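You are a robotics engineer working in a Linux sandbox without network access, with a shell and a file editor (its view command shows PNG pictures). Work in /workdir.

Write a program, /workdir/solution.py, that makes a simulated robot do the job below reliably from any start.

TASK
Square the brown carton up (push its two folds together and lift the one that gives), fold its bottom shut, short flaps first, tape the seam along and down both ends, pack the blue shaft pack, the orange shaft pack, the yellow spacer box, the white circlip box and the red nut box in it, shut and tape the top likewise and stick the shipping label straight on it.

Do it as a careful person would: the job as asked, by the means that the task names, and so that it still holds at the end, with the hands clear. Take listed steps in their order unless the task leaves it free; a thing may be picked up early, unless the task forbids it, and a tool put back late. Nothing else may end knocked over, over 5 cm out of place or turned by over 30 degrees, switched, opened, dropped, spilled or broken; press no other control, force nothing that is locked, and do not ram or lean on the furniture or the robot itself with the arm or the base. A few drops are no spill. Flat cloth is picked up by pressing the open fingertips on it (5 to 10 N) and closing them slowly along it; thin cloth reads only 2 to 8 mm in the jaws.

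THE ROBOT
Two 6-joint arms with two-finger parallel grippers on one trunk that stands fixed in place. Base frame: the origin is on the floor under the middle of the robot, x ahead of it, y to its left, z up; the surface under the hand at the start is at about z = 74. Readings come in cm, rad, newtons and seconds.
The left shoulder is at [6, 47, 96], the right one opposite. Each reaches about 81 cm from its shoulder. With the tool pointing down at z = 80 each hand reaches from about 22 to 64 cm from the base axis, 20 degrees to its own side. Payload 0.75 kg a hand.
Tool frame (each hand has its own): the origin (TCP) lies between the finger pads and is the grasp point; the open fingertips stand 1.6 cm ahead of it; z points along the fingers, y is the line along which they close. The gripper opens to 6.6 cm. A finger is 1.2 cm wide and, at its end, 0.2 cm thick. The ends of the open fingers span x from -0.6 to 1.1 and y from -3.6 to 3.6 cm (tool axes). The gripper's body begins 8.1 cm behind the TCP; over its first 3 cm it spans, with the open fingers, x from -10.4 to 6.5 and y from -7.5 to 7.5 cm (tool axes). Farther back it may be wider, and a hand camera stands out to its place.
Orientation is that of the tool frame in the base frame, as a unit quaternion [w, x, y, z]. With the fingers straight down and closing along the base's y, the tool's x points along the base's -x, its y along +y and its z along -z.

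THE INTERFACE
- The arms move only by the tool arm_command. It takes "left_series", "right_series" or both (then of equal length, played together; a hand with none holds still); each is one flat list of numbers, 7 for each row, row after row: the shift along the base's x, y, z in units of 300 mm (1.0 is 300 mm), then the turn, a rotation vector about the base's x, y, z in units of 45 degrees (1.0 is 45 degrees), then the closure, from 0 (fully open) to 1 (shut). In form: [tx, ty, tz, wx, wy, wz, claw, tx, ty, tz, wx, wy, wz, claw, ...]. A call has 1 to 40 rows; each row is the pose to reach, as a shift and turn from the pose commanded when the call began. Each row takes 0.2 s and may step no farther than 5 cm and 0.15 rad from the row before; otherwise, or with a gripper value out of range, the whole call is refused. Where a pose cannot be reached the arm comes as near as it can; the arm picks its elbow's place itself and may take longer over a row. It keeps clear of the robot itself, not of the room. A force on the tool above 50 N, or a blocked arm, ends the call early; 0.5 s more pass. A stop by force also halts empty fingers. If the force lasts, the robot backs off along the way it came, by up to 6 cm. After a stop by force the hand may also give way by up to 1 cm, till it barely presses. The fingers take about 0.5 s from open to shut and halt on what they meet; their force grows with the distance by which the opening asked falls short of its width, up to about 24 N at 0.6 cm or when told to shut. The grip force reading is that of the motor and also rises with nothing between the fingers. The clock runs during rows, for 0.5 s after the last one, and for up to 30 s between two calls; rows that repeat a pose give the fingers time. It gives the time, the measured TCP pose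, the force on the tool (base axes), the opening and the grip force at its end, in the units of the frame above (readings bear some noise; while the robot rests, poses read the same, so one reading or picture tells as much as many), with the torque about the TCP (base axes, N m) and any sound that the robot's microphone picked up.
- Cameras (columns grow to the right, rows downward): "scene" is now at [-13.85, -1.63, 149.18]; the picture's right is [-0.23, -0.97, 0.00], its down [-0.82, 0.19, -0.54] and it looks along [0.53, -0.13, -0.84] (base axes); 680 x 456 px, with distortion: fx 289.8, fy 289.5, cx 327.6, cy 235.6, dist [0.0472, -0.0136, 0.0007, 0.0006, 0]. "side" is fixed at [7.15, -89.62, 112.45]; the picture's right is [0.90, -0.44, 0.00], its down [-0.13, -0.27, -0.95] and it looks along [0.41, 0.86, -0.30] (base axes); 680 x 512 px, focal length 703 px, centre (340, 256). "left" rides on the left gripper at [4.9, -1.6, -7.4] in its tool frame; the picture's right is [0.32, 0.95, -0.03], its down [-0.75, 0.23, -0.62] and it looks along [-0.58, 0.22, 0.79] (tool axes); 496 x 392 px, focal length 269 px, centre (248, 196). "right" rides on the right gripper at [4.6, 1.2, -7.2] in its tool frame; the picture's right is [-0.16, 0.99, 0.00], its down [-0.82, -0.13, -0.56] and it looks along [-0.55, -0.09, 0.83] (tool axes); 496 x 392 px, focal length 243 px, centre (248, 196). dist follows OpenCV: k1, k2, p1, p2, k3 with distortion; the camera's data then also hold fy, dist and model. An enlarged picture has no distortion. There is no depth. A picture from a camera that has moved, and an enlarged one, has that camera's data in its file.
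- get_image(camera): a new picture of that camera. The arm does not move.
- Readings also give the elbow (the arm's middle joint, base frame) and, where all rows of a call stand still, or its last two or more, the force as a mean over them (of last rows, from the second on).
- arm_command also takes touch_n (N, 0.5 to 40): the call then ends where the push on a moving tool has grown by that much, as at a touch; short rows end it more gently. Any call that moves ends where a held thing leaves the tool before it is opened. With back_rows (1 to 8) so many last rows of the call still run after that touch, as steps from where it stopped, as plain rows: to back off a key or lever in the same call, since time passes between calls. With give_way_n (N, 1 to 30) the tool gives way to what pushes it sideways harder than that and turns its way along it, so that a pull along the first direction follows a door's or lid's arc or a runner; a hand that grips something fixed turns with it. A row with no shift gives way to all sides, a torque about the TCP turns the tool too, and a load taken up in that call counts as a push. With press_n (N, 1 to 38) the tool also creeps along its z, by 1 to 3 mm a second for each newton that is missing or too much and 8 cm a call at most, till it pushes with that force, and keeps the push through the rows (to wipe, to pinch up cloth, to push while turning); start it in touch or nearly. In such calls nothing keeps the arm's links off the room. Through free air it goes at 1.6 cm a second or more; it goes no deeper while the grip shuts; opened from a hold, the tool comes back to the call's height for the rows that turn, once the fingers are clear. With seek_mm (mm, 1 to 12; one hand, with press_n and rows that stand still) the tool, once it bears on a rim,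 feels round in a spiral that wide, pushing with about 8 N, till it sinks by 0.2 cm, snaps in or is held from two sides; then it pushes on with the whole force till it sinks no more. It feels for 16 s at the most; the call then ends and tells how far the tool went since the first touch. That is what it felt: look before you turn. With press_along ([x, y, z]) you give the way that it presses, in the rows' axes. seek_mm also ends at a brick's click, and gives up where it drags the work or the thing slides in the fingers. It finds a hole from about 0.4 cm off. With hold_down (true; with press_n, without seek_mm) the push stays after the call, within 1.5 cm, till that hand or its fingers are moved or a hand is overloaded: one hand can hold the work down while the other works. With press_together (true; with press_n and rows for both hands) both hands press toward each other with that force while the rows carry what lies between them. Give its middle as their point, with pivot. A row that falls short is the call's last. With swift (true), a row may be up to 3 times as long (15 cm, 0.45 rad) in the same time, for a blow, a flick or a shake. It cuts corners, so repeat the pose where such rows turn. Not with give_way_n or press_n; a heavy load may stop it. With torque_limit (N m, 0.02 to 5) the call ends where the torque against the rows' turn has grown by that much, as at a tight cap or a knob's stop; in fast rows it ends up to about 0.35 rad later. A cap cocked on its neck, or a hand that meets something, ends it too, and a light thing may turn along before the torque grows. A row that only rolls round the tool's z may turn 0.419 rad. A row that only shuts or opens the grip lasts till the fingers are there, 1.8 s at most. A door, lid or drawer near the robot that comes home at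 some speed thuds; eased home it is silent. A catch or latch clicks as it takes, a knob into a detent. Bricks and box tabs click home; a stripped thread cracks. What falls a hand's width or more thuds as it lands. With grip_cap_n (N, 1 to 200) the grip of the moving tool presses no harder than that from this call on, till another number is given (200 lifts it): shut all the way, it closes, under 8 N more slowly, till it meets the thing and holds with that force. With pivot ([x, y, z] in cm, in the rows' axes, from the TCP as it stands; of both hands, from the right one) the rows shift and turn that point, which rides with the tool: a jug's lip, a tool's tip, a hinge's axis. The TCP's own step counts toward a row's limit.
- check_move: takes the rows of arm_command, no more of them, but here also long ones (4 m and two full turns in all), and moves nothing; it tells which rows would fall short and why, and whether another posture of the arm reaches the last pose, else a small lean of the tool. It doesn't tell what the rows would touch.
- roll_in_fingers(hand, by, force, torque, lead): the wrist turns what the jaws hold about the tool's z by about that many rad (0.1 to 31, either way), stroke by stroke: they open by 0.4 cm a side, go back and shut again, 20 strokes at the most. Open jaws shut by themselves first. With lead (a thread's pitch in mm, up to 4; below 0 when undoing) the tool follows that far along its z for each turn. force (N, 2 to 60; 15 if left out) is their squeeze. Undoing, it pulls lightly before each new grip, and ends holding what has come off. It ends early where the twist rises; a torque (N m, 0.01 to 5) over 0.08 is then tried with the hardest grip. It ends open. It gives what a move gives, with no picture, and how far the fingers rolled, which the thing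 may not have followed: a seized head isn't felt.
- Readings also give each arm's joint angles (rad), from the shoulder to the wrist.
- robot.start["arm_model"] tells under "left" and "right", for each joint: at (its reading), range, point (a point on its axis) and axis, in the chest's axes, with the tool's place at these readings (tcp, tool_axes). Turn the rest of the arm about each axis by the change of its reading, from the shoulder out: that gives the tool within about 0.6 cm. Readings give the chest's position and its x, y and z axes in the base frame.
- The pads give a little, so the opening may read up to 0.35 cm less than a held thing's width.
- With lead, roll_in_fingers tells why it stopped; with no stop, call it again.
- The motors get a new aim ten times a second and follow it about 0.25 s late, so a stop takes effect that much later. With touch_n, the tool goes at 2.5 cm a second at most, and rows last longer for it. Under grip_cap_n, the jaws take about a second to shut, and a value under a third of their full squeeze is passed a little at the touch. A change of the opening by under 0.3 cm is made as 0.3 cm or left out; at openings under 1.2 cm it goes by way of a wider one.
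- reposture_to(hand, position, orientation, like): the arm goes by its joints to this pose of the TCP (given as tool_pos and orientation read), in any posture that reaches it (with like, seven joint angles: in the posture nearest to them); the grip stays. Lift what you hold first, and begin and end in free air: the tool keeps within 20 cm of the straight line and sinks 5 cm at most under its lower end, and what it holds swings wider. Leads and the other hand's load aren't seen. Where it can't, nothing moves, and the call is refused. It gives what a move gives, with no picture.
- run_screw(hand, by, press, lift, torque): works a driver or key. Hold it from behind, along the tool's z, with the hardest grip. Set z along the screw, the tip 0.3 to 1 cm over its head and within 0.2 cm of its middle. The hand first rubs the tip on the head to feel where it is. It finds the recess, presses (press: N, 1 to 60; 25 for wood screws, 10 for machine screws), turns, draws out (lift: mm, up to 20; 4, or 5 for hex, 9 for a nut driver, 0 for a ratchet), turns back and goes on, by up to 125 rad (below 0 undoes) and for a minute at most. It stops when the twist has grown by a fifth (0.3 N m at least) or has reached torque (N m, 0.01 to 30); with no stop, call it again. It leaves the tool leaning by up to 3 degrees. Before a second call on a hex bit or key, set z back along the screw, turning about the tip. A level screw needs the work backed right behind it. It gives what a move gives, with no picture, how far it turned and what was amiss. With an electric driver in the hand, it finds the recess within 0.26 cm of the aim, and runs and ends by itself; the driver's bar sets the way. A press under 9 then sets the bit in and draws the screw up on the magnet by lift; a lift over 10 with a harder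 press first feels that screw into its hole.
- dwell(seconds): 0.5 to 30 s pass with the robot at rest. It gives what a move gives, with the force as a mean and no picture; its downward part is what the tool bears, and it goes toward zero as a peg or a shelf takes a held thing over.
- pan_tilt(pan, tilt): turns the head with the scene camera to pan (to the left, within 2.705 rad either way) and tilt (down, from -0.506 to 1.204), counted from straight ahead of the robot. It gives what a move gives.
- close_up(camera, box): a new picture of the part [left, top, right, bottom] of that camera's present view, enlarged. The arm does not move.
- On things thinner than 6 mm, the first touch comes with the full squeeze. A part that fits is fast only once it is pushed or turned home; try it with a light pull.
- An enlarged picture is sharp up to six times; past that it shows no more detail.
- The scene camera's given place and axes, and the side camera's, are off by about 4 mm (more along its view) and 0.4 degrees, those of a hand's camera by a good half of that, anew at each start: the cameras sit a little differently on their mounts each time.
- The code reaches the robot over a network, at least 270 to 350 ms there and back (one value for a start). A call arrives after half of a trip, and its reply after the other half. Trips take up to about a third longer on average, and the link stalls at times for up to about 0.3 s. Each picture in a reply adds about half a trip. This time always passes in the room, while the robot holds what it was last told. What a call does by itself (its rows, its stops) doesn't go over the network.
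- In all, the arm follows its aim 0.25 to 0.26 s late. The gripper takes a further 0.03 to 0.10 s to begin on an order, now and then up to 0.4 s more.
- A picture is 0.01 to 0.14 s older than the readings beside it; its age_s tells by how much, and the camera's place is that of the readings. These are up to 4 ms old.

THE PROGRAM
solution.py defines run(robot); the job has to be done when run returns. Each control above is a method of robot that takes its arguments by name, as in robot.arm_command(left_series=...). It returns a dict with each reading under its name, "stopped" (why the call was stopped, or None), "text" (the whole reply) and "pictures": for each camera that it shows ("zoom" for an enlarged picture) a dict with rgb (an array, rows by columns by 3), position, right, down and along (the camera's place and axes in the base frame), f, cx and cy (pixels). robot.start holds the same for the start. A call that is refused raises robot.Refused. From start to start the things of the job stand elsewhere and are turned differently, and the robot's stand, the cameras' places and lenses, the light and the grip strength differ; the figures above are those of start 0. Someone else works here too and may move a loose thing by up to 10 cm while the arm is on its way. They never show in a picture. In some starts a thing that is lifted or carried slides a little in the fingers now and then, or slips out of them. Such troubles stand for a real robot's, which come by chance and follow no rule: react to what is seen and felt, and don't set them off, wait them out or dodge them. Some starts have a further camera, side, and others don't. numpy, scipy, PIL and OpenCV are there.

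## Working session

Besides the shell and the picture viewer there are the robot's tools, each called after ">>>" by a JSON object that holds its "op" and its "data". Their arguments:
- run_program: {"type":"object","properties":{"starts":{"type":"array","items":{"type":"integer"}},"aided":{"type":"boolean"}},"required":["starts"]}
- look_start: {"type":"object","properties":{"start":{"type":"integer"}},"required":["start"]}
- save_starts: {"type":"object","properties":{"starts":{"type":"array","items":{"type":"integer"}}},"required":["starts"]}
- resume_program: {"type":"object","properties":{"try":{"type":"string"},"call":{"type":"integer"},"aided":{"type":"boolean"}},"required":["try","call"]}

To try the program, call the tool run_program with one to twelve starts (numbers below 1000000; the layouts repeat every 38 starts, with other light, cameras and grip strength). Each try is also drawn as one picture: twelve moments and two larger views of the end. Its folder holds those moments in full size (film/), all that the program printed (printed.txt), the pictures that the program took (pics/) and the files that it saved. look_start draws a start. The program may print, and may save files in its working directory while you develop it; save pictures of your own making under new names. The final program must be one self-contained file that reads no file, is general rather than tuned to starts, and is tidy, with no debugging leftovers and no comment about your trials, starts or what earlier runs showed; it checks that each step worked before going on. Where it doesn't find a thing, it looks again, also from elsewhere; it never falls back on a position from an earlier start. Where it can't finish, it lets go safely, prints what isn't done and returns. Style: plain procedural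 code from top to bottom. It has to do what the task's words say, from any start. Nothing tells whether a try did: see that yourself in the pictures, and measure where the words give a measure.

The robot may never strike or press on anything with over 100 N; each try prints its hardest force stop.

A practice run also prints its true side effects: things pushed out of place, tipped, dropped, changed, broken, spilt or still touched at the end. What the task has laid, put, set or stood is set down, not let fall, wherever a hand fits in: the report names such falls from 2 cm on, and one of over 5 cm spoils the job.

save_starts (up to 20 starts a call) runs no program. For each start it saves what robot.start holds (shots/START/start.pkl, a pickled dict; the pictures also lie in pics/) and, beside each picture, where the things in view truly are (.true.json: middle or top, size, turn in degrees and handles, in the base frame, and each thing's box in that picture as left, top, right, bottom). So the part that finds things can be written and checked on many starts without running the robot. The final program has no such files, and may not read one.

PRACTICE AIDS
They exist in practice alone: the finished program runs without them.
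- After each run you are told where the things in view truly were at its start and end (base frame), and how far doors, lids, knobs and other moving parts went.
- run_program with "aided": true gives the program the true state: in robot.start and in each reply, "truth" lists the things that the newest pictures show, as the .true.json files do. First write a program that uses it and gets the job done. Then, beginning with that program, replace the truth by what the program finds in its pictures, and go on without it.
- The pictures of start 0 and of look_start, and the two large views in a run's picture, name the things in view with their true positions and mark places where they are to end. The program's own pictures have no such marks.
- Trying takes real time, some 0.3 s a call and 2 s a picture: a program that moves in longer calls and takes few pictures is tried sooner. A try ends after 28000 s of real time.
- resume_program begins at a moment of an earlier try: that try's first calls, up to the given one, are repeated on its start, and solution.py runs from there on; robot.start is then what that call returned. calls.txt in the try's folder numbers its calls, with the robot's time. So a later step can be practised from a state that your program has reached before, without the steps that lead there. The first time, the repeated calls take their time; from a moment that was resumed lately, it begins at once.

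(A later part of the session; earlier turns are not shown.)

```bash
cd /workdir && cat prog/a_core.py
```

```text
"""Squares a carton up, shuts and tapes its bottom, packs it, shuts and tapes its top, and labels it.

Lengths are in cm, forces in newtons and angles in degrees, but joint angles in rad.
A hand's pose is (point between the fingertips, tool axes as columns, opening).
A carton's axes are u (along it, toward the right arm), w (across it, away from the robot) and Z.
"""
import contextlib
import functools
import heapq
import itertools
import re

import cv2
import numpy as np
from scipy.optimize import least_squares
from scipy.spatial import cKDTree
from scipy.spatial.transform import Rotation

X, Y, Z = np.eye(3)
FLAT = np.array([1.0, 1.0, 0.0])
CUBE = np.array(list(itertools.product((-1.0, 1.0), repeat=3)))
HANDS = ("left", "right")
OTHER = {"left": "right", "right": "left"}
SIDE = {"left": 1.0, "right": -1.0}

link = {}     # the robot and its latest readings
arms = {}     # for each hand: where it was sent, how it is calibrated and what it holds
world = {}    # what has been found out about the workplace
things = {}   # where each thing was last seen, as a block: (middle, axes, half sizes)
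solids = {}   # what the arms keep clear of: name -> list of blocks


class Trouble(Exception):
    """A step did not work out."""


# ------------------------------------------------------------------ geometry

def unit(v):
    return np.asarray(v, float) / np.linalg.norm(v, axis=-1, keepdims=True)


def length(v):
    return np.linalg.norm(v, axis=-1)


def cos_sin(angle):
    return np.cos(np.radians(angle)), np.sin(np.radians(angle))


def matrix_of(rotation_vector):
    return Rotation.from_rotvec(rotation_vector).as_matrix()


def vector_of(rotation_matrix):
    return Rotation.from_matrix(rotation_matrix).as_rotvec()


def turn(axis, angle):
    return matrix_of(unit(axis) * np.radians(angle))


def angle_between(a, b):
    """Angle in rad between two sets of axes."""
    return np.arccos(np.clip(((a * b).sum((-1, -2)) - 1) / 2, -1, 1))


def heading(yaw):
    return np.array([*cos_sin(yaw), 0.0])


def yaw_of(direction):
    return np.degrees(np.arctan2(direction[1], direction[0]))


def corners_of(middle, axes, half):
    return middle + CUBE * half @ axes.T


def shift_between(block, other):
    """How far the corner of a block that moves most is from its place in the other."""
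    return length(corners_of(*block) - corners_of(*other)).max()


def in_frame(frame, tip, fingers, opening):
    """A pose that is given in the own frame of a thing."""
    return frame[0] + frame[1] @ tip, frame[1] @ fingers, opening


def lean(toward, angle):
    """Straight down, swung toward a level direction."""
    c, s = cos_sin(angle)
    return s * unit(toward) - c * Z


def tool(z, x=None, y=None):
    """Tool axes with the fingers along z and with x or y as near as can be to the one given."""
    z = unit(z)
    x = unit(np.cross(y, z) if x is None else x - z * (z @ x))
    return np.column_stack([x, np.cross(z, x), z])


# ------------------------------------------------------------------ the arms' model

UPPER_ARM, FOREARM, ELBOW_KINK = 30.59, 30.0, 0.196
TCP_TO_TIP = np.array([0.25, 0.0, 1.6])
WRIST_TO_TIP = TCP_TO_TIP + 19.97 * Z
FULL_OPENING = 6.6
PLATFORM_FRONT, PLATFORM_TOP = 18.0, 83.5
JOINT_LOW = np.array([-3.054, -1.815, 0.58, -3.054, -1.832, -3.054])
JOINT_HIGH = np.array([3.054, 1.221, 3.0, 3.054, 2.199, 3.054])
JOINT_STIFFNESS = np.array([200.0, 250.0, 420.0, 110.0, 200.0, 20.0])
LOAD_FRICTION = np.array([0, 0.52, 0, 0, 0, 0])
AS_BUILT = np.zeros(11)   # a calibration: six joint offsets, the shoulder's shift and its tilt

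# Balls (x, y, z from the fingertips, radius) that fill a finger and the rest of the left hand.
FINGER_BALLS = np.array([[0, 0.2, -0.4, 0.45], [0, 0.6, -2.6, 1.0], [-0.2, 1.1, -5.2, 1.7], [-0.2, 1.2, -7.8, 2.2]])
HAND_BALLS = np.array([[x, y, -11.0, 1.35] for x in (-2.2, 1.8) for y in (-6.2, -4.1, -1.6, 1.6, 4.1, 6.2)] + [[-0.2, y, -11.0, 1.35] for y in (-6.2, 6.2)]
                      + [[4.6, -1.2, -9.6, 1.6], [-9.3, 0, -13.2, 3.0], [-4.5, 0, -15.5, 3.0],
                         [0, 0, -14.5, 3.3], [0, 0, -18.0, 3.3], [0, 0, -21.6, 3.5]])
FOREARM_BALLS = np.array([[0.22, 5.0], [0.45, 3.5], [0.65, 3.0], [0.82, 3.0], [1.0, 4.0]])   # share of the way to the elbow, radius


def shoulder(hand):
    return np.array([6.0, 47.0 * SIDE[hand], 96.0])


def joint_turn(axis, angles):
    i, j = (axis + 1) % 3, (axis + 2) % 3
    m = np.zeros(np.shape(angles) + (3, 3))
    m[..., axis, axis] = 1
    m[..., i, i] = m[..., j, j] = np.cos(angles)
    m[..., j, i] = np.sin(angles)
    m[..., i, j] = -m[..., j, i]
    return m


def arm_points(hand, joints, calibration=None):
    """Fingertip point, tool axes, wrist and elbow for one posture or for rows of postures."""
    cal = arms[hand]["calibration"] if calibration is None else calibration
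    q = np.moveaxis(joints + cal[:6], -1, 0)
    waist = matrix_of([cal[9], cal[10], 0]) @ joint_turn(2, -SIDE[hand] * q[0])
    elbow = shoulder(hand) + cal[6:9] + (waist @ joint_turn(1, q[1] + ELBOW_KINK))[..., 2] * UPPER_ARM
    forearm = waist @ joint_turn(1, q[1] + q[2])
    wrist = elbow + forearm[..., 2] * FOREARM
    axes = forearm @ joint_turn(2, -SIDE[hand] * q[3]) @ joint_turn(1, q[4]) @ joint_turn(2, -SIDE[hand] * q[5])
    return wrist + axes @ WRIST_TO_TIP, axes, wrist, elbow


def postures_for(hand, tips, axes):
    """Both wrist postures for each of n poses (n, 2, 6); too far a pose gives a straight elbow."""
    cal, sign = arms[hand]["calibration"], -SIDE[hand]
    base = matrix_of([cal[9], cal[10], 0])
    out = (tips - axes @ WRIST_TO_TIP - shoulder(hand) - cal[6:9]) @ base
    reach = np.clip(length(out), 1.0, UPPER_ARM + FOREARM - 1e-6)
    azimuth, slope = np.arctan2(out[:, 1], out[:, 0]), np.arctan2(length(out[:, :2]), out[:, 2])
    upper = slope - np.arccos((UPPER_ARM ** 2 + reach ** 2 - FOREARM ** 2) / (2 * UPPER_ARM * reach)) - ELBOW_KINK
    fore = slope + np.arccos((FOREARM ** 2 + reach ** 2 - UPPER_ARM ** 2) / (2 * FOREARM * reach))
    m = np.swapaxes(base @ joint_turn(2, azimuth) @ joint_turn(1, fore), 1, 2) @ axes
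    both = [[sign * azimuth, upper, fore - upper, sign * np.arctan2(flip * m[:, 1, 2], flip * m[:, 0, 2]),
             flip * np.arccos(np.clip(m[:, 2, 2], -1, 1)), sign * np.arctan2(flip * m[:, 2, 1], -flip * m[:, 2, 0])]
            for flip in (1, -1)]
    return (np.moveaxis(np.array(both), -1, 0) - cal[:6] + np.pi) % (2 * np.pi) - np.pi


def joint_margin(joints):
    return np.minimum(joints - JOINT_LOW, JOINT_HIGH - joints).min(-1)


def point_rates(hand, joints, offset):
    """A point that rides on the tool, and how far it goes per rad of each joint (n, 3, 6)."""
    tips, axes = arm_points(hand, joints[:, None] + 1e-5 * np.eye(7, 6))[:2]
    points = tips + axes @ offset
    return points[:, 6], np.swapaxes(points[:, :6] - points[:, 6:], 1, 2) / 1e-5


def arm_balls(hand, joints, opening, loaded=True):
    """Middles (n, k, 3) and radii (k) of balls that fill the hand, what it holds and the forearm."""
    tips, axes, wrist, elbow = arm_points(hand, joints)
    balls = np.vstack([FINGER_BALLS, FINGER_BALLS * [1, -1, 1, 1], HAND_BALLS * [1, SIDE[hand], 1, 1]] + [arms[hand]["load"]] * loaded)
    spread = np.outer(np.r_[[0.5] * 4, [-0.5] * 4, np.zeros(len(balls) - 8)], Y)
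    on_hand = tips[:, None] + (balls[:, :3] + np.reshape(opening, (-1, 1, 1)) * spread) @ np.swapaxes(axes, 1, 2)
    on_forearm = wrist[:, None] + FOREARM_BALLS[:, :1] * (elbow - wrist)[:, None]
    return np.concatenate([on_hand, on_forearm], 1), np.r_[balls[:, 3], FOREARM_BALLS[:, 1]]


def gaps_to(points, blocks):
    """For each block, how far each of the points is from it; below zero inside."""
    middles, axes, halves = (np.array(part, float) for part in zip(*blocks))
    beyond = np.abs(np.swapaxes(axes, 1, 2) @ (np.reshape(points, (-1, 3)).T - middles[..., None])) - halves[..., None]
    return np.sqrt((np.maximum(beyond, 0) ** 2).sum(1)) + np.minimum(beyond.max(1), 0)


def gap_to(points, blocks):
    """How far each point is from the nearest of the blocks."""
    return gaps_to(points, blocks).min(0).reshape(np.shape(points)[:-1]) if blocks else np.full(np.shape(points)[:-1], np.inf)


def all_but(*names):
    return [block for name in solids if name not in names for block in solids[name]]


def strength_to_spare(hand, tips, axes, weight):
    """How many kg cm more the shoulder could raise."""
    tips = tips - shoulder(hand)
    wrist = tips - axes @ WRIST_TO_TIP
    elbow_out = length(wrist * FLAT) / 2 - wrist[..., 2] * np.sqrt(np.abs((UPPER_ARM / length(wrist)) ** 2 - 0.25))
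    return 126 - 0.83 * elbow_out - length((0.89 * wrist + (0.36 + 0.136 * weight) * tips) * FLAT)


def clearance(hand, joints, opening, ignore=()):
    """For each posture, the least gap between the arm and the table, the robot and all solids."""
    points, radii = arm_balls(hand, joints, opening)
    x, y, z = np.moveaxis(points, -1, 0)
    platform = np.hypot(np.maximum(x - PLATFORM_FRONT, 0), np.maximum(z - PLATFORM_TOP, 0))
    turrets = np.hypot(np.maximum(np.hypot(x - 6, np.abs(y) - 47) - 8.7, 0), np.maximum(z - 98, 0))
    gaps = [platform - 1.2, turrets - 1.2, gap_to(points, all_but(*ignore))]
    if "table" not in ignore:
        gaps.append(z - world["table"])
    if OTHER[hand] not in ignore:
        other = arms[OTHER[hand]]
        others, other_radii = arm_balls(OTHER[hand], other["joints"][None], other["opening"])
        squares = (points ** 2).sum(-1)[..., None] + (others[0] ** 2).sum(-1) - 2 * points @ others[0].T
        gaps.append((np.sqrt(np.abs(squares)) - other_radii).min(-1))
    return (np.min(gaps, 0) - radii).min(-1)


def strength_along(hand, joints):
    """The least strength that the shoulder has to spare wherever it rises on a way. Its friction helps it to hold and to lower far more."""
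    rising = joints[1:][np.diff(joints[:, 1]) < -0.002]
    return strength_to_spare(hand, *arm_points(hand, rising)[:2], arms[hand]["weight"]).min(initial=99)


# ------------------------------------------------------------------ talking to the robot

def ask(control, **arguments):
    try:
        reply = getattr(link["robot"], control)(**arguments)
    except link["robot"].Refused as refusal:
        note("REFUSED", control, str(refusal))  # dev
        raise Trouble(str(refusal)) from refusal
    dev_reply(control, reply)  # dev
    if "left_tool_pos" in reply:
        link["readings"] = {key: value for key, value in reply.items() if key.startswith(HANDS)}
    return reply


def reading(hand, name):
    return np.array(link["readings"][f"{hand}_{name}"], float)


def joints_now(hand):
    return np.delete(reading(hand, "joint angles"), 2)


def pose_now(hand):
    return arm_points(hand, joints_now(hand))[:2]


def pose_sent(hand):
    return (*arm_points(hand, arms[hand]["joints"])[:2], arms[hand]["opening"])


def held_up_by(hand):
    """How far a hand has stayed above the pose that it was sent to."""
    return pose_now(hand)[0][2] - pose_sent(hand)[0][2]


def as_command(hand, joints):
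    """The TCP pose that the robot has to be told in order to aim its motors at these joint angles."""
    tips, axes = arm_points(hand, joints, AS_BUILT)[:2]
    return tips - axes @ TCP_TO_TIP, axes


def joint_lag(hand, joints, way):
    """How far weight and friction leave each joint from its aim, by the way (-1 to 1) that it last turned."""
    levers = -point_rates(hand, np.atleast_2d(joints), -15 * Z)[1][:, 2].reshape(joints.shape)
    falling = [3.5, 4.2, 11.6, 5.7, 6.4, 3.3] + levers * [0, 0.86, 0.12, 1.3, 0.6, 0]
    rising = [-3.9, -9.3, -7.7, -4.4, -4.6, -4.3] + levers * [0, 0.27, 0.13, 1.2, 0.5, 0]
    return (falling * (1 - way) + rising * (1 + way)) / 2000


def restate_command(hand):
    """Makes the commanded pose known exactly, as it is not after a stop, and tells whether that worked."""
    arm = arms[hand]
    aim = arm["joints"] - joint_lag(hand, arm["joints"], arm["way"])
    point, axes = as_command(hand, aim)
    try:
        reply = ask("reposture_to", hand=hand, position=point.tolist(), like=np.insert(aim, 2, 0).tolist(),
                    orientation=np.roll(Rotation.from_matrix(axes).as_quat(), 1).tolist())
    except Trouble:
        return False
    arm.update(aim=aim, exact=True)
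    if reply["stopped"]:
        for each in HANDS:
            take_stock(each)
    return arm["exact"]


def take_stock(hand):
    """After a stop both arms are told to stay where they are."""
    joints, way = joints_now(hand), np.zeros(6)
    arms[hand].update(joints=joints, way=way, push=np.zeros(3), exact=False, aim=joints - joint_lag(hand, joints, way))


def between(rows, places):
    """Rows read off at fractional row numbers."""
    low = np.minimum(places.astype(int), len(rows) - 2)
    share = (places - low).reshape((-1,) + (1,) * (rows.ndim - 1))
    return rows[low] * (1 - share) + rows[low + 1] * share


def split_steps(sizes):
    """Fractional row numbers that cut each step into as many parts as its size asks for."""
    return np.concatenate([[0.0]] + [k + np.arange(1, n + 1) / n for k, n in enumerate(sizes.astype(int) + 1)])


def keep_point_straight(hand, joints, places):
    """In-between postures whose first three joints keep the hand's working point on its straight line."""
    offset = arms[hand]["working point"]
    wanted = between(point_rates(hand, joints, offset)[0], places)
    joints = between(joints, places)
    for _ in range(5):
        points, rates = point_rates(hand, joints, offset)
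        rates_t = np.swapaxes(rates[..., :3], 1, 2)
        joints[:, :3] += np.linalg.solve(rates_t @ rates[..., :3] + np.eye(3), rates_t @ (wanted - points)[..., None])[..., 0]
    return joints


def motor_rows(hand, joints, openings, push):
    """Rows of: motor aims, joints, ways of turning, push and opening."""
    arm = arms[hand]
    ways = [arm["way"]]
    for change in np.diff(joints, axis=0):
        ways.append(np.clip(ways[-1] + change / 0.003, -1, 1))
    pushes = np.linspace(arm["push"], arm["push"] if push is None else push, len(joints))
    torques = arm["weight"] * point_rates(hand, joints, arm["weight point"])[1][:, 2] * (1 - LOAD_FRICTION * ways)
    torques += np.einsum("ni,nij->nj", pushes, point_rates(hand, joints, arm["working point"])[1])
    bend = torques / 100 / JOINT_STIFFNESS
    return np.column_stack([joints - joint_lag(hand, joints, np.array(ways)) + bend, joints, ways, pushes, openings])


def as_series(hand, rows):
    """Motor rows as the robot wants them: shifts and turns from the present command, and closures."""
    (point, start), (points, axes) = as_command(hand, arms[hand]["aim"]), as_command(hand, rows[:, :6])
    return np.column_stack([(points - point) / 30, vector_of(axes @ start.T) / (np.pi / 4), np.clip(1 - rows[:, 21] / FULL_OPENING, 0, 1)])


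def follow(paths, push=None, **options):
    """Takes the arms along {hand: (rows of joints, openings)}, which begin where they stand.

    push is {hand: force}: what the hand is to exert by the end, and from then on.
    """
    places = split_steps(np.max([np.abs(np.diff(joints, axis=0)).max(1) for joints, _ in paths.values()], 0) / 0.13)
    rows = {hand: motor_rows(hand, keep_point_straight(hand, joints, places), between(openings, places), (push or {}).get(hand))
            for hand, (joints, openings) in paths.items()}
    sizes = []
    for hand in paths:
        rows[hand][0, :6] = arms[hand]["aim"]
        points, axes = as_command(hand, rows[hand][:, :6])
        sizes += [length(np.diff(points, axis=0)) / 4.6, angle_between(axes[1:], axes[:-1]) / 0.14]
    places = split_steps(np.max(sizes, 0))[1:]
    rows = {hand: between(rows[hand], places) for hand in paths}
    done = 0
    while done < len(places):
        tables = {hand: as_series(hand, rows[hand][done:done + 40]) for hand in paths}
        within_half_turn = np.all([length(table[:, 3:6]) < 3.7 for table in tables.values()], 0)
        count = int(np.append(within_half_turn, False).argmin())
        reply = ask("arm_command", **{f"{hand}_series": tables[hand][:count].ravel().tolist() for hand in paths}, **options)
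        stop = reply["stopped"] or " ".join(re.findall(r"\w+ hand out of reach.*", reply["text"]))
        nearest = sum(np.abs(rows[hand][done:done + count, 6:12] - joints_now(hand)).sum(1) for hand in paths).argmin()
        count = min([count] + [max(int(row), nearest + 1) for row in re.findall(r"in row (\d+)", stop)])
        done += count
        for hand in paths:
            row = rows[hand][done - 1]
            arms[hand].update(aim=row[:6], joints=row[6:12], way=row[12:18], push=row[18:21], opening=row[21])
            dev_moved(hand, row, stop, options)  # dev
        if stop:
            return go_on_after(stop, {hand: rows[hand][done - 1:] for hand in paths}, options)
    for hand in paths:
        note_wrist_posture(hand)


def note_wrist_posture(hand):
    """A wrist may come out of its stretched posture on the other side than planned."""
    arm, astray = arms[hand], (joints_now(hand) - arms[hand]["joints"]) * [0, 0, 0, 1, 0, 1]
    if abs(astray[3]) > np.pi / 2:
        note("FLIPPED", hand)  # dev
        arm.update({key: arm[key] * [1, 1, 1, 1, -1, 1] + np.pi * np.sign(astray) for key in ("joints", "aim")})


def go_on_after(stop, rows, options):
    """Takes up the remaining rows after a harmless stop: a wrist hangs in its stretched posture, or a flap has left the fingers.

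    After any other, only a hand that had no part in it takes up its push again.
    """
    named, sent = [hand for hand in HANDS if f"{hand} hand" in stop], {hand: dict(arms[hand]) for hand in HANDS}
    if "out of reach" in stop:
        failed = reset = [hand for hand in named if abs(joints_now(hand)[4]) > 0.15 or not restate_command(hand)]
    else:
        failed, reset = [hand for hand in named if "left the tool" not in stop or arms[hand]["holds"]], HANDS
    for hand in reset:
        take_stock(hand)
    if resumed := [hand for hand in reset if not failed or hand not in (*rows, *failed)]:
        follow({hand: (np.linspace(arms[hand]["joints"], sent[hand]["joints"], 5), np.full(5, sent[hand]["opening"])) for hand in resumed},
               {hand: sent[hand]["push"] for hand in resumed})
    if failed:
        raise Trouble(stop)
    if paths := {hand: (rest[:, 6:12], rest[:, 21]) for hand, rest in rows.items() if len(rest) > 1}:
        follow(paths, {hand: rest[-1, 18:21] for hand, rest in rows.items()}, **options)


# ------------------------------------------------------------------ moving

def waypoints(routes, step=2.0, swing=7.0):
    """Cuts {hand: poses} into equally many short steps: {hand: (points, axes, openings)}."""
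    counts = [max(max(length(poses[k + 1][0] - poses[k][0]) / step, np.degrees(angle_between(poses[k + 1][1], poses[k][1])) / swing)
                  for poses in routes.values()) for k in range(len(next(iter(routes.values()))) - 1)]
    places = split_steps(np.array(counts) * 0.999)
    low = np.minimum(places.astype(int), len(counts) - 1)
    cut = {}
    for hand, poses in routes.items():
        points, axes, openings = (np.array(part, float) for part in zip(*poses))
        turns = vector_of(axes[1:] @ np.swapaxes(axes[:-1], 1, 2))
        cut[hand] = (between(points, places), matrix_of(turns[low] * (places - low)[:, None]) @ axes[low], between(openings, places))
    return cut


def joint_path(hand, points, axes, start=None, slack=6.0):
    """The smoothest rows of joints through the waypoints, or None.

    The wrist may change over to its other posture where that turns the tool off its course by less than slack.
    """
    options = postures_for(hand, points, axes)
    margins = joint_margin(options)
    unfit = np.where(margins < 0.015, np.inf, np.maximum(0.15 - margins, 0))
    if np.isinf(unfit[1:].min(1)).any():
        return None
    before, after = options[:-1, :, None], options[1:, None]
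    halfway = arm_points(hand, (before + after) / 2)[1]
    off = np.degrees(angle_between(halfway, axes[:-1, None, None]) + angle_between(halfway, axes[1:, None, None])
                     - angle_between(axes[:-1], axes[1:])[:, None, None]) / 2
    steps = np.where(off > slack, np.inf, np.abs(after - before).sum(-1) + 0.2 * off)
    if start is None:
        total = unfit[0] + 0.2 * np.abs(options[0] - arms[hand]["joints"]).sum(-1)
    else:
        total = np.where(np.arange(2) == np.abs(options[0] - start).sum(-1).argmin(), 0.0, np.inf)
    came_from = []
    for k in range(len(steps)):
        sums = total[:, None] + steps[k]
        came_from.append(sums.argmin(0))
        total = sums.min(0) + unfit[k + 1]
    if np.isinf(total.min()):
        return None
    choices = [total.argmin()]
    for origin in came_from[::-1]:
        choices.append(origin[choices[-1]])
    joints = options[np.arange(len(options)), choices[::-1]]
    if start is not None:
        joints[0] = start
    return joints


def room_along(hand, poses, ignore=(), slack=6.0):
    """The least gap that the arm would have, to things or to its joints' ends, on straight lines through the poses; -99 if it cannot follow them."""
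    points, axes, openings = waypoints({hand: poses + poses[-1:]}, 3.0, 10.0)[hand]
    joints = joint_path(hand, points, axes, slack=slack)
    return -99.0 if joints is None else np.minimum(clearance(hand, joints, openings, ignore), 12 * joint_margin(joints) - 0.5).min()


def most_room(hand, options, route, ignore=(), enough=1.5):
    """The first of the options whose route(*option) leaves the arm enough room, or else the one that leaves most: (room, option)."""
    rooms = []
    for option in options:
        rooms.append((room_along(hand, route(*option), ignore), option))
        if rooms[-1][0] >= enough:
            break
    return max(rooms, key=lambda pair: pair[0])


def roomiest(hand, options, route, ignore=()):
    room, option = most_room(hand, options, route, ignore)
    note("roomiest", hand, room, option)  # dev
    if room < -1:
        raise Trouble(f"the {hand} hand has no room")
    return option


def eased_path(hand, points, axes, start, slack):
    """Rows of joints through the waypoints. Where the arm does not quite reach, the tool leans or rolls by a few degrees."""
    across = unit(np.cross(points - shoulder(hand), Z))
    eased = np.array([matrix_of(np.radians(angle) * axis) @ axes
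                      for angle in sorted(np.arange(-8, 8.1, 0.5), key=abs) for axis in (across, axes[..., 2])])
    margins = np.array([joint_margin(postures_for(hand, points, each)) for each in eased])
    for leeway, postures in itertools.product((slack, 2.5 * slack), ([0, 1], [0], [1])):
        least = np.argmax(margins[..., postures].max(-1) > 0.02, 0)
        joints = joint_path(hand, points, eased[least, np.arange(len(points))], start, leeway)
        if joints is not None:
            if leeway > slack or least[1:].any(): note("EASED", hand, leeway, postures, least.max() / 8)  # dev
            return joints
    dev_unreachable(hand, (points, axes))  # dev
    raise Trouble(f"the {hand} arm does not reach")


def move(step=2.0, swing=7.0, hold=0, slack=6.0, push=None, options=None, **goals):
    """Straight moves of one hand or both through lists of poses, step cm and swing degrees to a row at most."""
    routes = {hand: [pose_sent(hand)] + poses for hand, poses in goals.items()}
    longest = max(map(len, routes.values())) + hold
    cut = waypoints({hand: poses + poses[-1:] * (longest - len(poses)) for hand, poses in routes.items()}, step, swing)
    paths = {hand: (eased_path(hand, points, axes, arms[hand]["joints"], slack), openings) for hand, (points, axes, openings) in cut.items()}
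    follow(paths, push, **(options or {}))


def shifted(hand, shift, opening=None):
    """The pose that a hand was sent to, shifted."""
    point, axes, present = pose_sent(hand)
    return point + shift, axes, present if opening is None else opening


def withdraw(hand, far):
    """Moves a hand up and out, by the way that leaves it most room."""
    back = -pose_sent(hand)[1][:, 2]
    ways = [unit(way) for way in (back + Z, Z, back + 0.2 * Z, Z + 0.5 * X, Z + unit(shoulder(hand) - pose_sent(hand)[0]))]
    way = max(ways, key=lambda way: sum(min(room_along(hand, [shifted(hand, gone * way)]), gone / 2) for gone in np.linspace(1, far, 4)))
    move(step=1, **{hand: [shifted(hand, far * way)]})


def set_jaws(opening, hands, force=200):
    rows = 5 if force < 24 else 3
    move(hold=rows, options={"grip_cap_n": force}, **{hand: [shifted(hand, 0, opening)] for hand in hands})


def exert(**pushes):
    """Lets hands that touch something push on it with these forces."""
    move(hold=4, push=pushes, **{hand: [pose_sent(hand)] for hand in pushes})


def joint_line(corners, step):
    corners = np.array(corners)
    return between(corners, split_steps(np.abs(np.diff(corners, axis=0) * [1.5, 1.5, 1.2, 1, 1, 1]).max(1) / step))


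def raised(hand, joints, up, back):
    """A posture with the wrist higher and nearer to the shoulder, and the hand turned much as before."""
    tip, axes, wrist, _ = arm_points(hand, joints)
    options = postures_for(hand, (tip + up * Z - back * unit((wrist - shoulder(hand)) * FLAT))[None], axes[None])[0]
    return np.clip(options[np.abs(options - joints).sum(1).argmin()], JOINT_LOW + 0.05, JOINT_HIGH - 0.05)


def free_way(hand, goal, opening):
    """Rows of joints through free air to a posture, by way of one or two higher ones where something is in between."""
    start, chance = arms[hand]["joints"], np.random.default_rng(0)
    ends, candidates = clearance(hand, np.array([start, goal]), opening), [[start, goal]]
    for size in np.linspace(6, 30, 150):
        first, second = (raised(hand, end, *chance.uniform([0, -0.3], 1) * size) for end in (start, goal))
        middle = raised(hand, start + (goal - start) * chance.uniform(0, 1, 6), *chance.uniform([0, -0.5], 1) * size)
        candidates += [[start, middle, goal], [start, first, second, goal], [start, first, middle, second, goal]]
    candidates.sort(key=lambda corners: np.abs(np.diff(corners, axis=0)).max(1).sum())

    def keeps_clear(joints):
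        gone = np.r_[0, np.cumsum(np.abs(np.diff(joints, axis=0)).max(1))]
        near_ends = np.minimum(ends[0] + 4 * gone, ends[1] + 4 * (gone[-1] - gone))
        return (clearance(hand, joints, opening) >= np.minimum(wanted, near_ends - dip)).all()

    for wanted, dip, strength in ((2.4, 0.2, 0), (1.2, 0.2, -3), (0.6, 0.9, -5.4)):
        for corners in candidates:
            joints = joint_line(corners, 0.12)
            if keeps_clear(joints) and keeps_clear(joint_line(corners, 0.025)) and (not arms[hand]["weight"] or strength_along(hand, joints) > strength):
                gaps, strides = clearance(hand, joints, opening), length(np.diff(arm_points(hand, joints)[0], axis=0))
                return between(joints, split_steps(strides / np.maximum(np.minimum(gaps[:-1], gaps[1:]) / 2, 1.5)))
    note("no way", hand, start, goal, ends)  # dev
    raise Trouble(f"the {hand} arm finds no free way")


def travel_to_posture(hand, goal, opening):
    """Goes through free air to a posture; once more if the wrist has ended the other way round."""
    arm = arms[hand]
    for _ in range(3):
        if np.allclose(arm["joints"], goal, atol=1e-3) and np.isclose(arm["opening"], opening):
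            return
        if not arm["exact"] and clearance(hand, arm["joints"][None], arm["opening"])[0] > 2.5:
            restate_command(hand)
        joints = free_way(hand, goal, max(opening, arm["opening"]))
        follow({hand: (joints, np.interp(np.arange(len(joints)), [0, min(4, len(joints) - 1)], [arm["opening"], opening]))})
        if not arm["exact"] or np.abs(joints_now(hand) - arm["joints"]).max() > (0.5 if arm["weight"] else 0.07):
            restate_command(hand)


def travel(hand, poses, slack=6.0):
    """Goes through free air to the first pose, in a posture from which the others can be followed."""
    points, axes, _ = waypoints({hand: poses + poses[-1:]}, 3.0, 10.0)[hand]
    travel_to_posture(hand, eased_path(hand, points, axes, None, slack)[0], poses[0][2])


def park(hand):
    """Takes an arm out of the scene camera's view of the table."""
    travel_to_posture(hand, np.array([-0.25, -0.5, 1.75, 0.0, 1.3, 0.0]), arms[hand]["opening"])


def let_go_of_load(hand):
    arms[hand].update({"holds": None, "load": np.zeros((0, 4)), "working point": np.zeros(3), "weight point": np.zeros(3), "weight": 0.0})


def wake_up(robot):
    for table in (link, arms, world, things, solids):
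        table.clear()
    link.update(robot=robot, readings={key: value for key, value in robot.start.items() if key.startswith(HANDS)})
    world.update({"table": 74.0, "table felt": False, "camera": np.zeros(6), "casts": {}, "packed": {}, "corner angle": 2.0,
                  "upper flaps": OPEN, "lower flaps": OPEN, "weights": dict(LIKELY_WEIGHTS)})
    for hand in HANDS:
        arms[hand] = {"calibration": AS_BUILT, "opening": FULL_OPENING}
        let_go_of_load(hand)
        take_stock(hand)
        restate_command(hand)
    for hand in HANDS:
        park(hand)
```

```bash
cd /workdir && cat prog/n_run.py prog/dev.py prog/g_carry.py; cat exp/adopt.py; cat exp/x.py; cat tools/build.py
```

```text
# ------------------------------------------------------------------ the job

def back_away(hand):
    """Draws a hand back from what it is near, as far as that goes on a straight line."""
    with contextlib.suppress(Trouble):
        for _ in range(4):
            if clearance(hand, arms[hand]["joints"][None], arms[hand]["opening"])[0] < 2.5:
                withdraw(hand, 5)


def free_hand(hand):
    """Puts back what a hand still holds, lets go of the rest and parks the arm."""
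    name = arms[hand]["holds"]
    if name and gripped(hand, name) and carried_frame(hand)[0][2] > things[name][0][2] + 1:
        back_away(hand)
        put_down(hand, things[name])
    else:
        if name:
            note_place(name, lying_under(name, carried_frame(hand)))
        release(hand, min(float(reading(hand, "width")) + 2.5, FULL_OPENING))
    back_away(hand)
    park(hand)


def free_hands():
    """Brings both hands clear after a step has gone wrong."""
    for action in [lambda: exert(left=0 * Z, right=0 * Z)] + [functools.partial(free_hand, hand) for hand in HANDS[::-1] * 2]:
        try:
            action()
        except Trouble as trouble:
            note("RECOVERY", str(trouble))  # dev
            print(f"While clearing the hands: {trouble}.")


def run(robot):
    wake_up(robot)
    steps = [("finding the things", survey),
             ("making room", make_room),
             ("squaring the carton up", square_up),
             ("standing it on its top", stand_up),
             ("laying the tape gun ready", lambda: slide_gun([GUN_SLANT])),
             ("bringing the carton to the taping place", lambda: carry_by_flaps(world["taping place"])),
             ("shutting and taping its bottom", seal),
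             ("bringing it to the packing place", lambda: carry_by_ends(world["packing place"])),
             ("turning it over", lambda: carry_by_ends(world["packing place"], 1)),
             ("spreading its flaps", splay_flaps),
             *[(f"packing the {name}", functools.partial(pack, name)) for name in PACKS + BOXES],
             ("bringing it back to the taping place", lambda: carry_by_flaps(world["taping place"])),
             ("shutting and taping its top", seal),
             ("putting the tape gun back", put_gun_back),
             ("sticking the label on", stick_label)]
    failures = 0
    steps = dev_steps(steps)  # dev
    while steps and failures < 8:
        try:
            steps[0][1]()
            steps, failures = steps[1:], 0
            DEV["left"] = len(steps); ckpt(steps[0][0] if steps else "DONE")  # dev
        except Trouble as trouble:
            dev_trouble(trouble)  # dev
            print(f"Trouble in {steps[0][0]}: {trouble}.")
            failures += 1
            free_hands()
    if steps:
        print("Not done: " + ", ".join(title for title, _ in steps) + ".")


# ---- dev only
import pickle, base64, json, builtins, time, traceback, zlib
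np.set_printoptions(precision=2, suppress=True, linewidth=220)
DEV = {'n': 0, 'truth': {}, 'clock': 0}
_log = open('log.txt', 'w'); _jl = open('joints.txt', 'w')
def _f(a):
    if isinstance(a, (float, np.floating)): return f'{a:.2f}'
    if isinstance(a, dict): return '{' + ' '.join(f'{k}:{_f(v)}' for k, v in a.items()) + '}'
    if isinstance(a, (list, tuple)): return '(' + ' '.join(_f(v) for v in a) + ')'
    return str(a)
def note(*a): builtins.print(DEV['n'], *map(_f, a), file=_log, flush=True)
def dev_reply(control, r):
    DEV['n'] += 1; DEV['clock'] = r.get('clock', DEV['clock'])
    link['sounds'] = link.get('sounds', '') + ' '.join(re.findall(r'heard.*', r['text']))
    for t in r.get('truth') or []: DEV['truth'][t['name']] = dict(t, n=DEV['n'])
    if control not in ('get_image', 'close_up', 'pan_tilt'):
        extra = [l[:170] for l in r['text'].split('\n') if l and not l.startswith(('clock', 'left_', 'right_', 'chest', 'head', 'left joints', 'right joints', 'stops so far'))]
        if extra: note('!', extra)
def dev_moved(hand, row, stop, options):
    builtins.print(json.dumps([DEV['n'], hand, list(row), list(joints_now(hand)), list(reading(hand, 'wrist_force')), bool(stop), bool(arms[hand]['exact']), bool(arms[hand]['holds'])]), file=_jl, flush=True)
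    if np.abs(joints_now(hand) - row[6:12]).max() > 0.3 and not stop: note('OFF POSTURE', hand, joints_now(hand), row[6:12])
def dev_unreachable(hand, cut):
    o = postures_for(hand, cut[0], cut[1]); m = joint_margin(o); k = m.max(1).argmin()
    note('UNREACHABLE', hand, 'now', arms[hand]['joints'], 'worst', k, len(o), cut[0][k], o[k, 0], o[k, 1], 'first', o[0, 0], 'last', o[-1, 0])
def dev_state(): return dict(arms=arms, world=world, solids=solids, things=things, DEV=DEV, link={k: v for k, v in link.items() if k != 'robot'})
def ckpt(name=''):
    pickle.dump(dev_state(), open(f"state_{DEV['n']}.pkl", 'wb')); note('CKPT', name, 't', DEV['clock'], 'cpu', time.process_time())
def dev_resume(robot):
    s = pickle.loads(zlib.decompress(base64.b64decode(STATE)))
    for k, v in s.items(): globals()[k].update(v)
    link['robot'] = robot
    for h in HANDS:
        if 'weight' not in arms[h]: let_go_of_load(h)
        if 'aim' not in arms[h]: arms[h]['aim'] = arms[h]['joints'] - joint_lag(h, arms[h]['joints'], arms[h]['way'])
    world.setdefault('packed', {}); world.setdefault('weights', dict(LIKELY_WEIGHTS)); world.setdefault('corner angle', 2.0)
    if 'mat' not in world: note_table(np.array([42.1, -8.5, world['table']]), turn(Z, -94.6))
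    globals()['wake_up'] = lambda robot: None
    if not things:
        old = dict(solids); solids.clear()
        for n, b in old.items():
            if n != 'feeder': note_place(n, b)
def dev_view(tag, view, **more):
    v = dict(view); v['rgb'] = cv2.imencode('.png', view['rgb'])[1]
    pickle.dump(dict(tag=tag, view={k: x for k, x in v.items() if k == 'rgb' or np.size(x) < 50}, **dev_state(), **more), open(f"view_{DEV['n']:04d}_{tag}.pkl", 'wb'))
def show(tag='', hands=HANDS):
    for h in hands:
        p, R = pose_now(h); pc, Rc, _ = pose_sent(h)
        note(tag, h[0], 'p', p, 'dp', p - pc, 'dR', np.degrees(vector_of(R @ Rc.T)).round(1), 'F', reading(h, 'wrist_force'), 'w', reading(h, 'width'))
def angles(tag=''):
    T = DEV['truth']; c = T.get('brown carton')
    if c: note(tag, 'carton', c['centre'], c['yaw'], c['tilt'], '' if c['n'] == DEV['n'] else '(old)', {k[13:].replace(' flap', '').replace('bottom', 'B').replace('top', 'T').replace(' ', ''): str(t['now']) for k, t in sorted(T.items()) if 'now' in t and t['n'] == DEV['n'] and min(abs(t['now']), abs(t['now'] - 90)) > 1.5})
def dev_main(robot, job):
    try:
        if STATE: dev_resume(robot)
        for t in robot.start.get('truth') or []: DEV['truth'][t['name']] = dict(t, n=DEV['n'])
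        job(robot)
    except Exception as e:
        note('CRASH', type(e).__name__, str(e)[:250], [f'{f.name}:{f.lineno}' for f in traceback.extract_tb(e.__traceback__)][1:])
        if 'Rb' in str(type(robot)): raise
    ckpt('end')
def dev_spotted(name, view, fit):
    t = DEV['truth'].get(name.replace('white ship', 'ship')); m, ax, half = things[name]; e = ''
    if t and t['n'] == DEV['n']:
        c = np.array(t['centre']) + (8 * heading(t['yaw']) + 0.3 * Z if name == CARTON else 0); d = m - c
        e = ('err', d - DEV.get('gauge', 0), round((yaw_of(ax[:, 0]) - t['yaw'] + 45) % 90 - 45, 1))
        if name == CARTON and world['table felt'] and 'gauge' not in DEV: DEV['gauge'] = d
    if world['table felt']: note('spotted', name, view['camera'], fit[0], fit[1], m, round(yaw_of(ax[:, 0]), 1), *e)
def dev_gun(tag):
    look_closely(corners_of(*things[CARTON]), 25); g = DEV['truth'].get(GUN); snd = (link['sounds'].count('rip'), 'snap' * link['sounds'].count('snap'))
    M, B, _ = things[CARTON]; p, R = pose_now('right'); pc, Rc, _ = pose_sent('right'); w = arms['right']['working point']; c = DEV['truth'][CARTON]
    c = np.array(c['centre']) + DEV['gauge'] + 8.2 * heading(c['yaw'] + 90); r = ''
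    if g and g['n'] == DEV['n']:
        C = np.array(g['centre']); d = unit(np.array(g['handles'][0]) - C); m, ax = carried_frame('right')
        z = unit(ax[:, 2] - d * (ax[:, 2] @ d)); a = -turn(z, -10.4) @ d; r = (C + 14.5 * a - 5.15 * np.cross(z, a) + DEV['gauge'] - M) @ B
    note(tag, 'true', r, 'model', (p + R @ w - M) @ B, 'sent', (pc + Rc @ w - M) @ B, 'w', reading('right', 'width'), 'carton', (c - M) @ B, *snd)
def dev_off(name, block):
    t = DEV['truth'].get(name.replace('white ship', 'ship'))
    return ('off', (block[0] - t['centre'] - DEV['gauge']) @ block[1]) if t and t['n'] == DEV['n'] else ''
def dev_inside(hand):
    dev_view('inside', look(hand)); M, B, _ = things[CARTON]
    note('inside', [(n.split()[0], (t['centre'] + DEV['gauge'] - M) @ B, t['yaw'], t.get('tilt')) for n in PACKS + BOXES + ('shipping label',) for t in [DEV['truth'].get(n)] if t and t['n'] == DEV['n'] and length(t['centre'] - M) < 16])
def dev_steps(steps): return steps[len(steps) - DEV.get('left', len(steps)):]
def dev_trouble(e):
    note('TROUBLE', str(e)[:250], [f'{f.name}:{f.lineno}' for f in traceback.extract_tb(e.__traceback__)][1:]); ckpt('trouble')
    DEV['troubles'] = DEV.get('troubles', 0) + 1
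    if 'Rb' in str(type(link['robot'])) or DEV['troubles'] > DEV.get('allow', 7): raise e
    dev_view('trouble', look_closely(np.array([45, 0, 78]), 32))
def dev_label(tag):
    p = pose_now('left')[0] if tag != 'stuck' else things[CARTON][0]
    dev_view('label', look_closely(p, 14)); t = DEV['truth'].get('shipping label'); M, B, _ = things[CARTON]
    if t and t['n'] == DEV['n']: note('label', tag, (t['centre'] + DEV['gauge'] - M) @ B, t['yaw'], t['tilt'], t['foot_top_z'] - M[2], 'carton', yaw_of(B[:, 0]))
# ------------------------------------------------------------------ carrying the carton

def standing_frame(x, y, yaw):
    """Middle and axes of the standing carton: on its open flaps or, once it is turned over, on its bottom."""
    return np.array([x, y, world["table"] + MAT + (HINGE_HEIGHTS[0] + FLAP if world["lower flaps"] == OPEN else CARTON_HALF[2])]), turn(Z, yaw)


def note_standing(place):
    things[CARTON] = (*standing_frame(*place), CARTON_HALF)
    solids[CARTON] = carton_blocks(*standing_frame(*place), world["upper flaps"], world["lower flaps"])


@contextlib.contextmanager
def carton_imagined(place, upper, lower):
    """For planning ahead, takes the carton to stand at this place with these flaps."""
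    present = things[CARTON], solids[CARTON], world["upper flaps"], world["lower flaps"]
    world.update({"upper flaps": upper, "lower flaps": lower})
    note_standing(place)
    yield
    things[CARTON], solids[CARTON], world["upper flaps"], world["lower flaps"] = present


def stands_at(place):
    return shift_between(things[CARTON], (*standing_frame(*place), CARTON_HALF)) < 4


def see_standing(*likely_flaps, spread=12.0, least=0.57):
    """Looks at the standing carton; gives its middle, u and w, and notes the angles of its corner and upper flaps."""
    middle, axes, _ = things[CARTON]
    numbers = fit_carton(lambda n: carton_blocks(*standing_frame(*n[:3]), np.minimum(n[4:], 92), world["lower flaps"], n[3]),
                         [np.array([*middle[:2], yaw_of(axes[:, 0]), 90, *flaps]) for flaps in likely_flaps or [world["upper flaps"]]],
                         [2, 2, 8, 3 if world["lower flaps"] == OPEN else 0.5] + [spread] * 4, least)
    things[CARTON] = middle, axes, _ = (*standing_frame(*numbers[:3]), CARTON_HALF)
    world["corner angle"], world["upper flaps"] = numbers[3], np.minimum(numbers[4:], 90)
    return middle, axes[:, 0], axes[:, 1]


def see_shut():
    return see_standing(SHUT, spread=0.01, least=0.65)


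def come_to_carton(plan, see=see_standing):
    """Takes hands to the start of the routes that plan() gives as {hand: poses}; anew if the carton was moved meanwhile."""
    for _ in range(4):
        routes, (middle, axes, half) = plan(), things[CARTON]
        for hand in routes:
            travel(hand, routes[hand])
        if axes[2, 2] > 0.5:
            see()
        else:
            see_lying(middle - HALF_LENGTH * axes[:, 0], axes[:, 0], [90])
        if shift_between(things[CARTON], (middle, axes, half)) < 0.8:
            return routes
    raise Trouble("the carton does not keep still")


def along(routes, first, last, **how):
    """Moves the hands along a stretch of {hand: poses}."""
    move(**how, **{hand: poses[first:last] for hand, poses in routes.items()})


def on_short_flap(hand, middle, axes, pitch, splay, back=0.0, opening=0.0):
    """The pose in which a hand pinches the upper short flap on its side, clear of the far flap."""
    flap = turn(Y, -SIDE[hand] * splay)
    fingers = flap @ turn(X, -pitch) @ tool(-Z, x=-Y)
    tip = [-SIDE[hand] * END, np.interp(pitch, [0, 25, 37, 49], [0, 3, 1.8, 0]), HINGE_HEIGHTS[1]] + 4.9 * flap[:, 2]
    return middle + axes @ (tip + back * fingers[:, 2] / fingers[2, 2]), axes @ fingers, opening


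def carrying_route(hand, carton, goal, pitch, splay):
    """Poses that come at a short flap, lift the carton, stand it at the goal and leave it."""
    (middle, axes), lift = carton[:2], 0.5 if world["packed"] else 1.5
    start, tilt = np.array([*middle[:2], yaw_of(axes[:, 0])]), 90 * (axes[2, 2] < 0.5)
    frames = [(middle + lift * Z, axes)]
    for t in np.linspace(0.1, 1, 10):
        place, level = standing_frame(*(start + t * (goal - start)))
        c, s = cos_sin(tilt * (1 - t))
        tipped, half = level @ turn(X, tilt * (1 - t)), [*CARTON_HALF[:2], HINGE_HEIGHTS[0] + FLAP]
        off_platform = max(PLATFORM_FRONT + 1.5 - corners_of(place, tipped, half)[:, 0].min(), 0)
        frames.append((place + off_platform * X + (lift + half[1] * s + half[2] * (c - 1)) * Z, tipped))
    return ([on_short_flap(hand, middle, axes, pitch, splay, back, 5.8) for back in (4.6, 0)]
            + [on_short_flap(hand, *frame, pitch, splay) for frame in frames + [standing_frame(*goal)]]
            + [on_short_flap(hand, *standing_frame(*goal), angle, splay, back, 4.5) for angle, back in ((pitch, 0), (min(pitch, -10), 5.5))])


def flap_grips():
    """Pitches and splays to pinch a short flap at, the easiest first."""
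    best_pitch = 25 if things[CARTON][1][2, 2] < 0.5 else -5
    return sorted(itertools.product(range(-29, 50, 6), (10, 16, 4)), key=lambda grip: abs(grip[0] - best_pitch) + 3 * abs(grip[1] - 10))


def reaches_flap(hand, carton):
    """Whether a hand could do its part in standing up a carton that lies with this middle and these axes."""
    return most_room(hand, flap_grips(), functools.partial(carrying_route, hand, carton, world["packing place"]), AT_WORK, -1)[0] > -9


def carry_by_flaps(goal):
    """Takes the lying or standing carton by its short flaps and stands it at the goal (x, y, yaw)."""
    def route_of(hand):
        route = functools.partial(carrying_route, hand, things[CARTON], goal)
        return route(*roomiest(hand, flap_grips(), route, AT_WORK))

    routes = come_to_carton(lambda: {hand: route_of(hand) for hand in HANDS})
    along(routes, 1, 2)
    set_jaws(0, HANDS)
    show("pinch")  # dev
    if min(reading(hand, "width") for hand in HANDS) < 0.12:
        along({hand: poses[1::-1] for hand, poses in routes.items()}, 0, None)
        raise Trouble("a flap is not in the jaws")
    along(routes, 2, 3, step=0.4, push=dict.fromkeys(HANDS, 1.4 * len(world["packed"]) * Z))
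    along(routes, 3, -3, step=1.5, swing=5)
    show("carried"); look("scene"); angles()  # dev
    along(routes, -3, -2, step=0.4, push=dict.fromkeys(HANDS, 0 * Z))
    along(routes, -2, -1, hold=2)
    along(routes, -1, None)
    note_standing(goal)
    see_standing()


def swing_end_nearer(hand):
    """Turns one end of the lying carton toward the robot by its flap. This is pinched low, or the fingers would catch the flap above."""
    def swung(angle):
        (middle, axes, _), swing = things[CARTON], turn(Z, SIDE[hand] * angle)
        return middle + 5 * SIDE[hand] * (axes - swing @ axes)[:, 0] - 2.5 * Z, swing @ axes

    def route(pitch):
        return [on_short_flap(hand, *swung(angle), pitch, 0, back, opening) for angle, back, opening
                in ((0, 4.6, 5.8), (0, 0, 5.8), (7, 0, 0), (14, 0, 0), (14, 0, 4.5), (14, 4.6, 4.5))]

    routes = come_to_carton(lambda: {hand: route(*roomiest(hand, zip((25, 31, 19, 37, 43, 49)), route, AT_WORK))})
    along(routes, 1, 2)
    set_jaws(0, [hand])
    along(routes, 2, 4, step=0.6, swing=3)
    set_jaws(4.5, [hand])
    look("scene"); angles("swung")  # dev
    along(routes, 5, None)
    middle, axes = swung(14)
    see_lying(middle - HALF_LENGTH * axes[:, 0], axes[:, 0], [90])


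def stand_up():
    """Stands the lying carton on its top. If a hand does not reach its flap, the other one first turns the carton toward it."""
    for hand in HANDS * 3:
        if not reaches_flap(hand, things[CARTON]):
            note("SWING", OTHER[hand])  # dev
            swing_end_nearer(OTHER[hand])
    carry_by_flaps(world["packing place"])
def adopt(robot):
    link['readings']={k:v for k,v in robot.dwell(seconds=0.5).items() if k.startswith(HANDS)}
    for h in HANDS:
        let_go_of_load(h); take_stock(h); a=arms[h]; a['opening']=min(reading(h,'width'),6.6); a['push']=0*Z; restate_command(h)
    look('scene')
class Enough(Exception): pass
def stop(*a): raise Enough()
def job(robot):
    DEV['allow']=DEV.get('troubles',0)+3
    free_hands(); whole(robot)
# build.py final | build.py [exp.py|-] [run call]
import sys,base64,glob,zlib,re
src='\n\n'.join(open(f).read() for f in sorted(glob.glob('/workdir/prog/[a-z]_*.py')))
a=sys.argv[1:]
if a[:1]==['final']:
    open('/workdir/solution.py','w').write(''.join(l for l in src.splitlines(True) if not l.rstrip().endswith('# dev'))); sys.exit()
import os
if os.environ.get('Q'):
    src=''.join((l.replace('look("scene"); ','').replace('; dev_inside(hand)','') if l.rstrip().endswith('# dev') else l) for l in src.splitlines(True) if not re.match(r'\s*dev_(gun|inside|label)\(',l))
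st=''
if len(a)>2: st=base64.b64encode(zlib.compress(open(sorted(glob.glob(f'/workdir/runs/{a[1]}*/state_{a[2]}.pkl'),key=len)[0],'rb').read())).decode()
job='job=whole=run\n'+(open(a[0]).read() if a and a[0]!='-' else '')
open('/workdir/solution.py','w').write(src+open('/workdir/prog/dev.py').read()+f'\nSTATE={st!r}\n'+job+'\ndef run(robot): dev_main(robot, job)\n')
```

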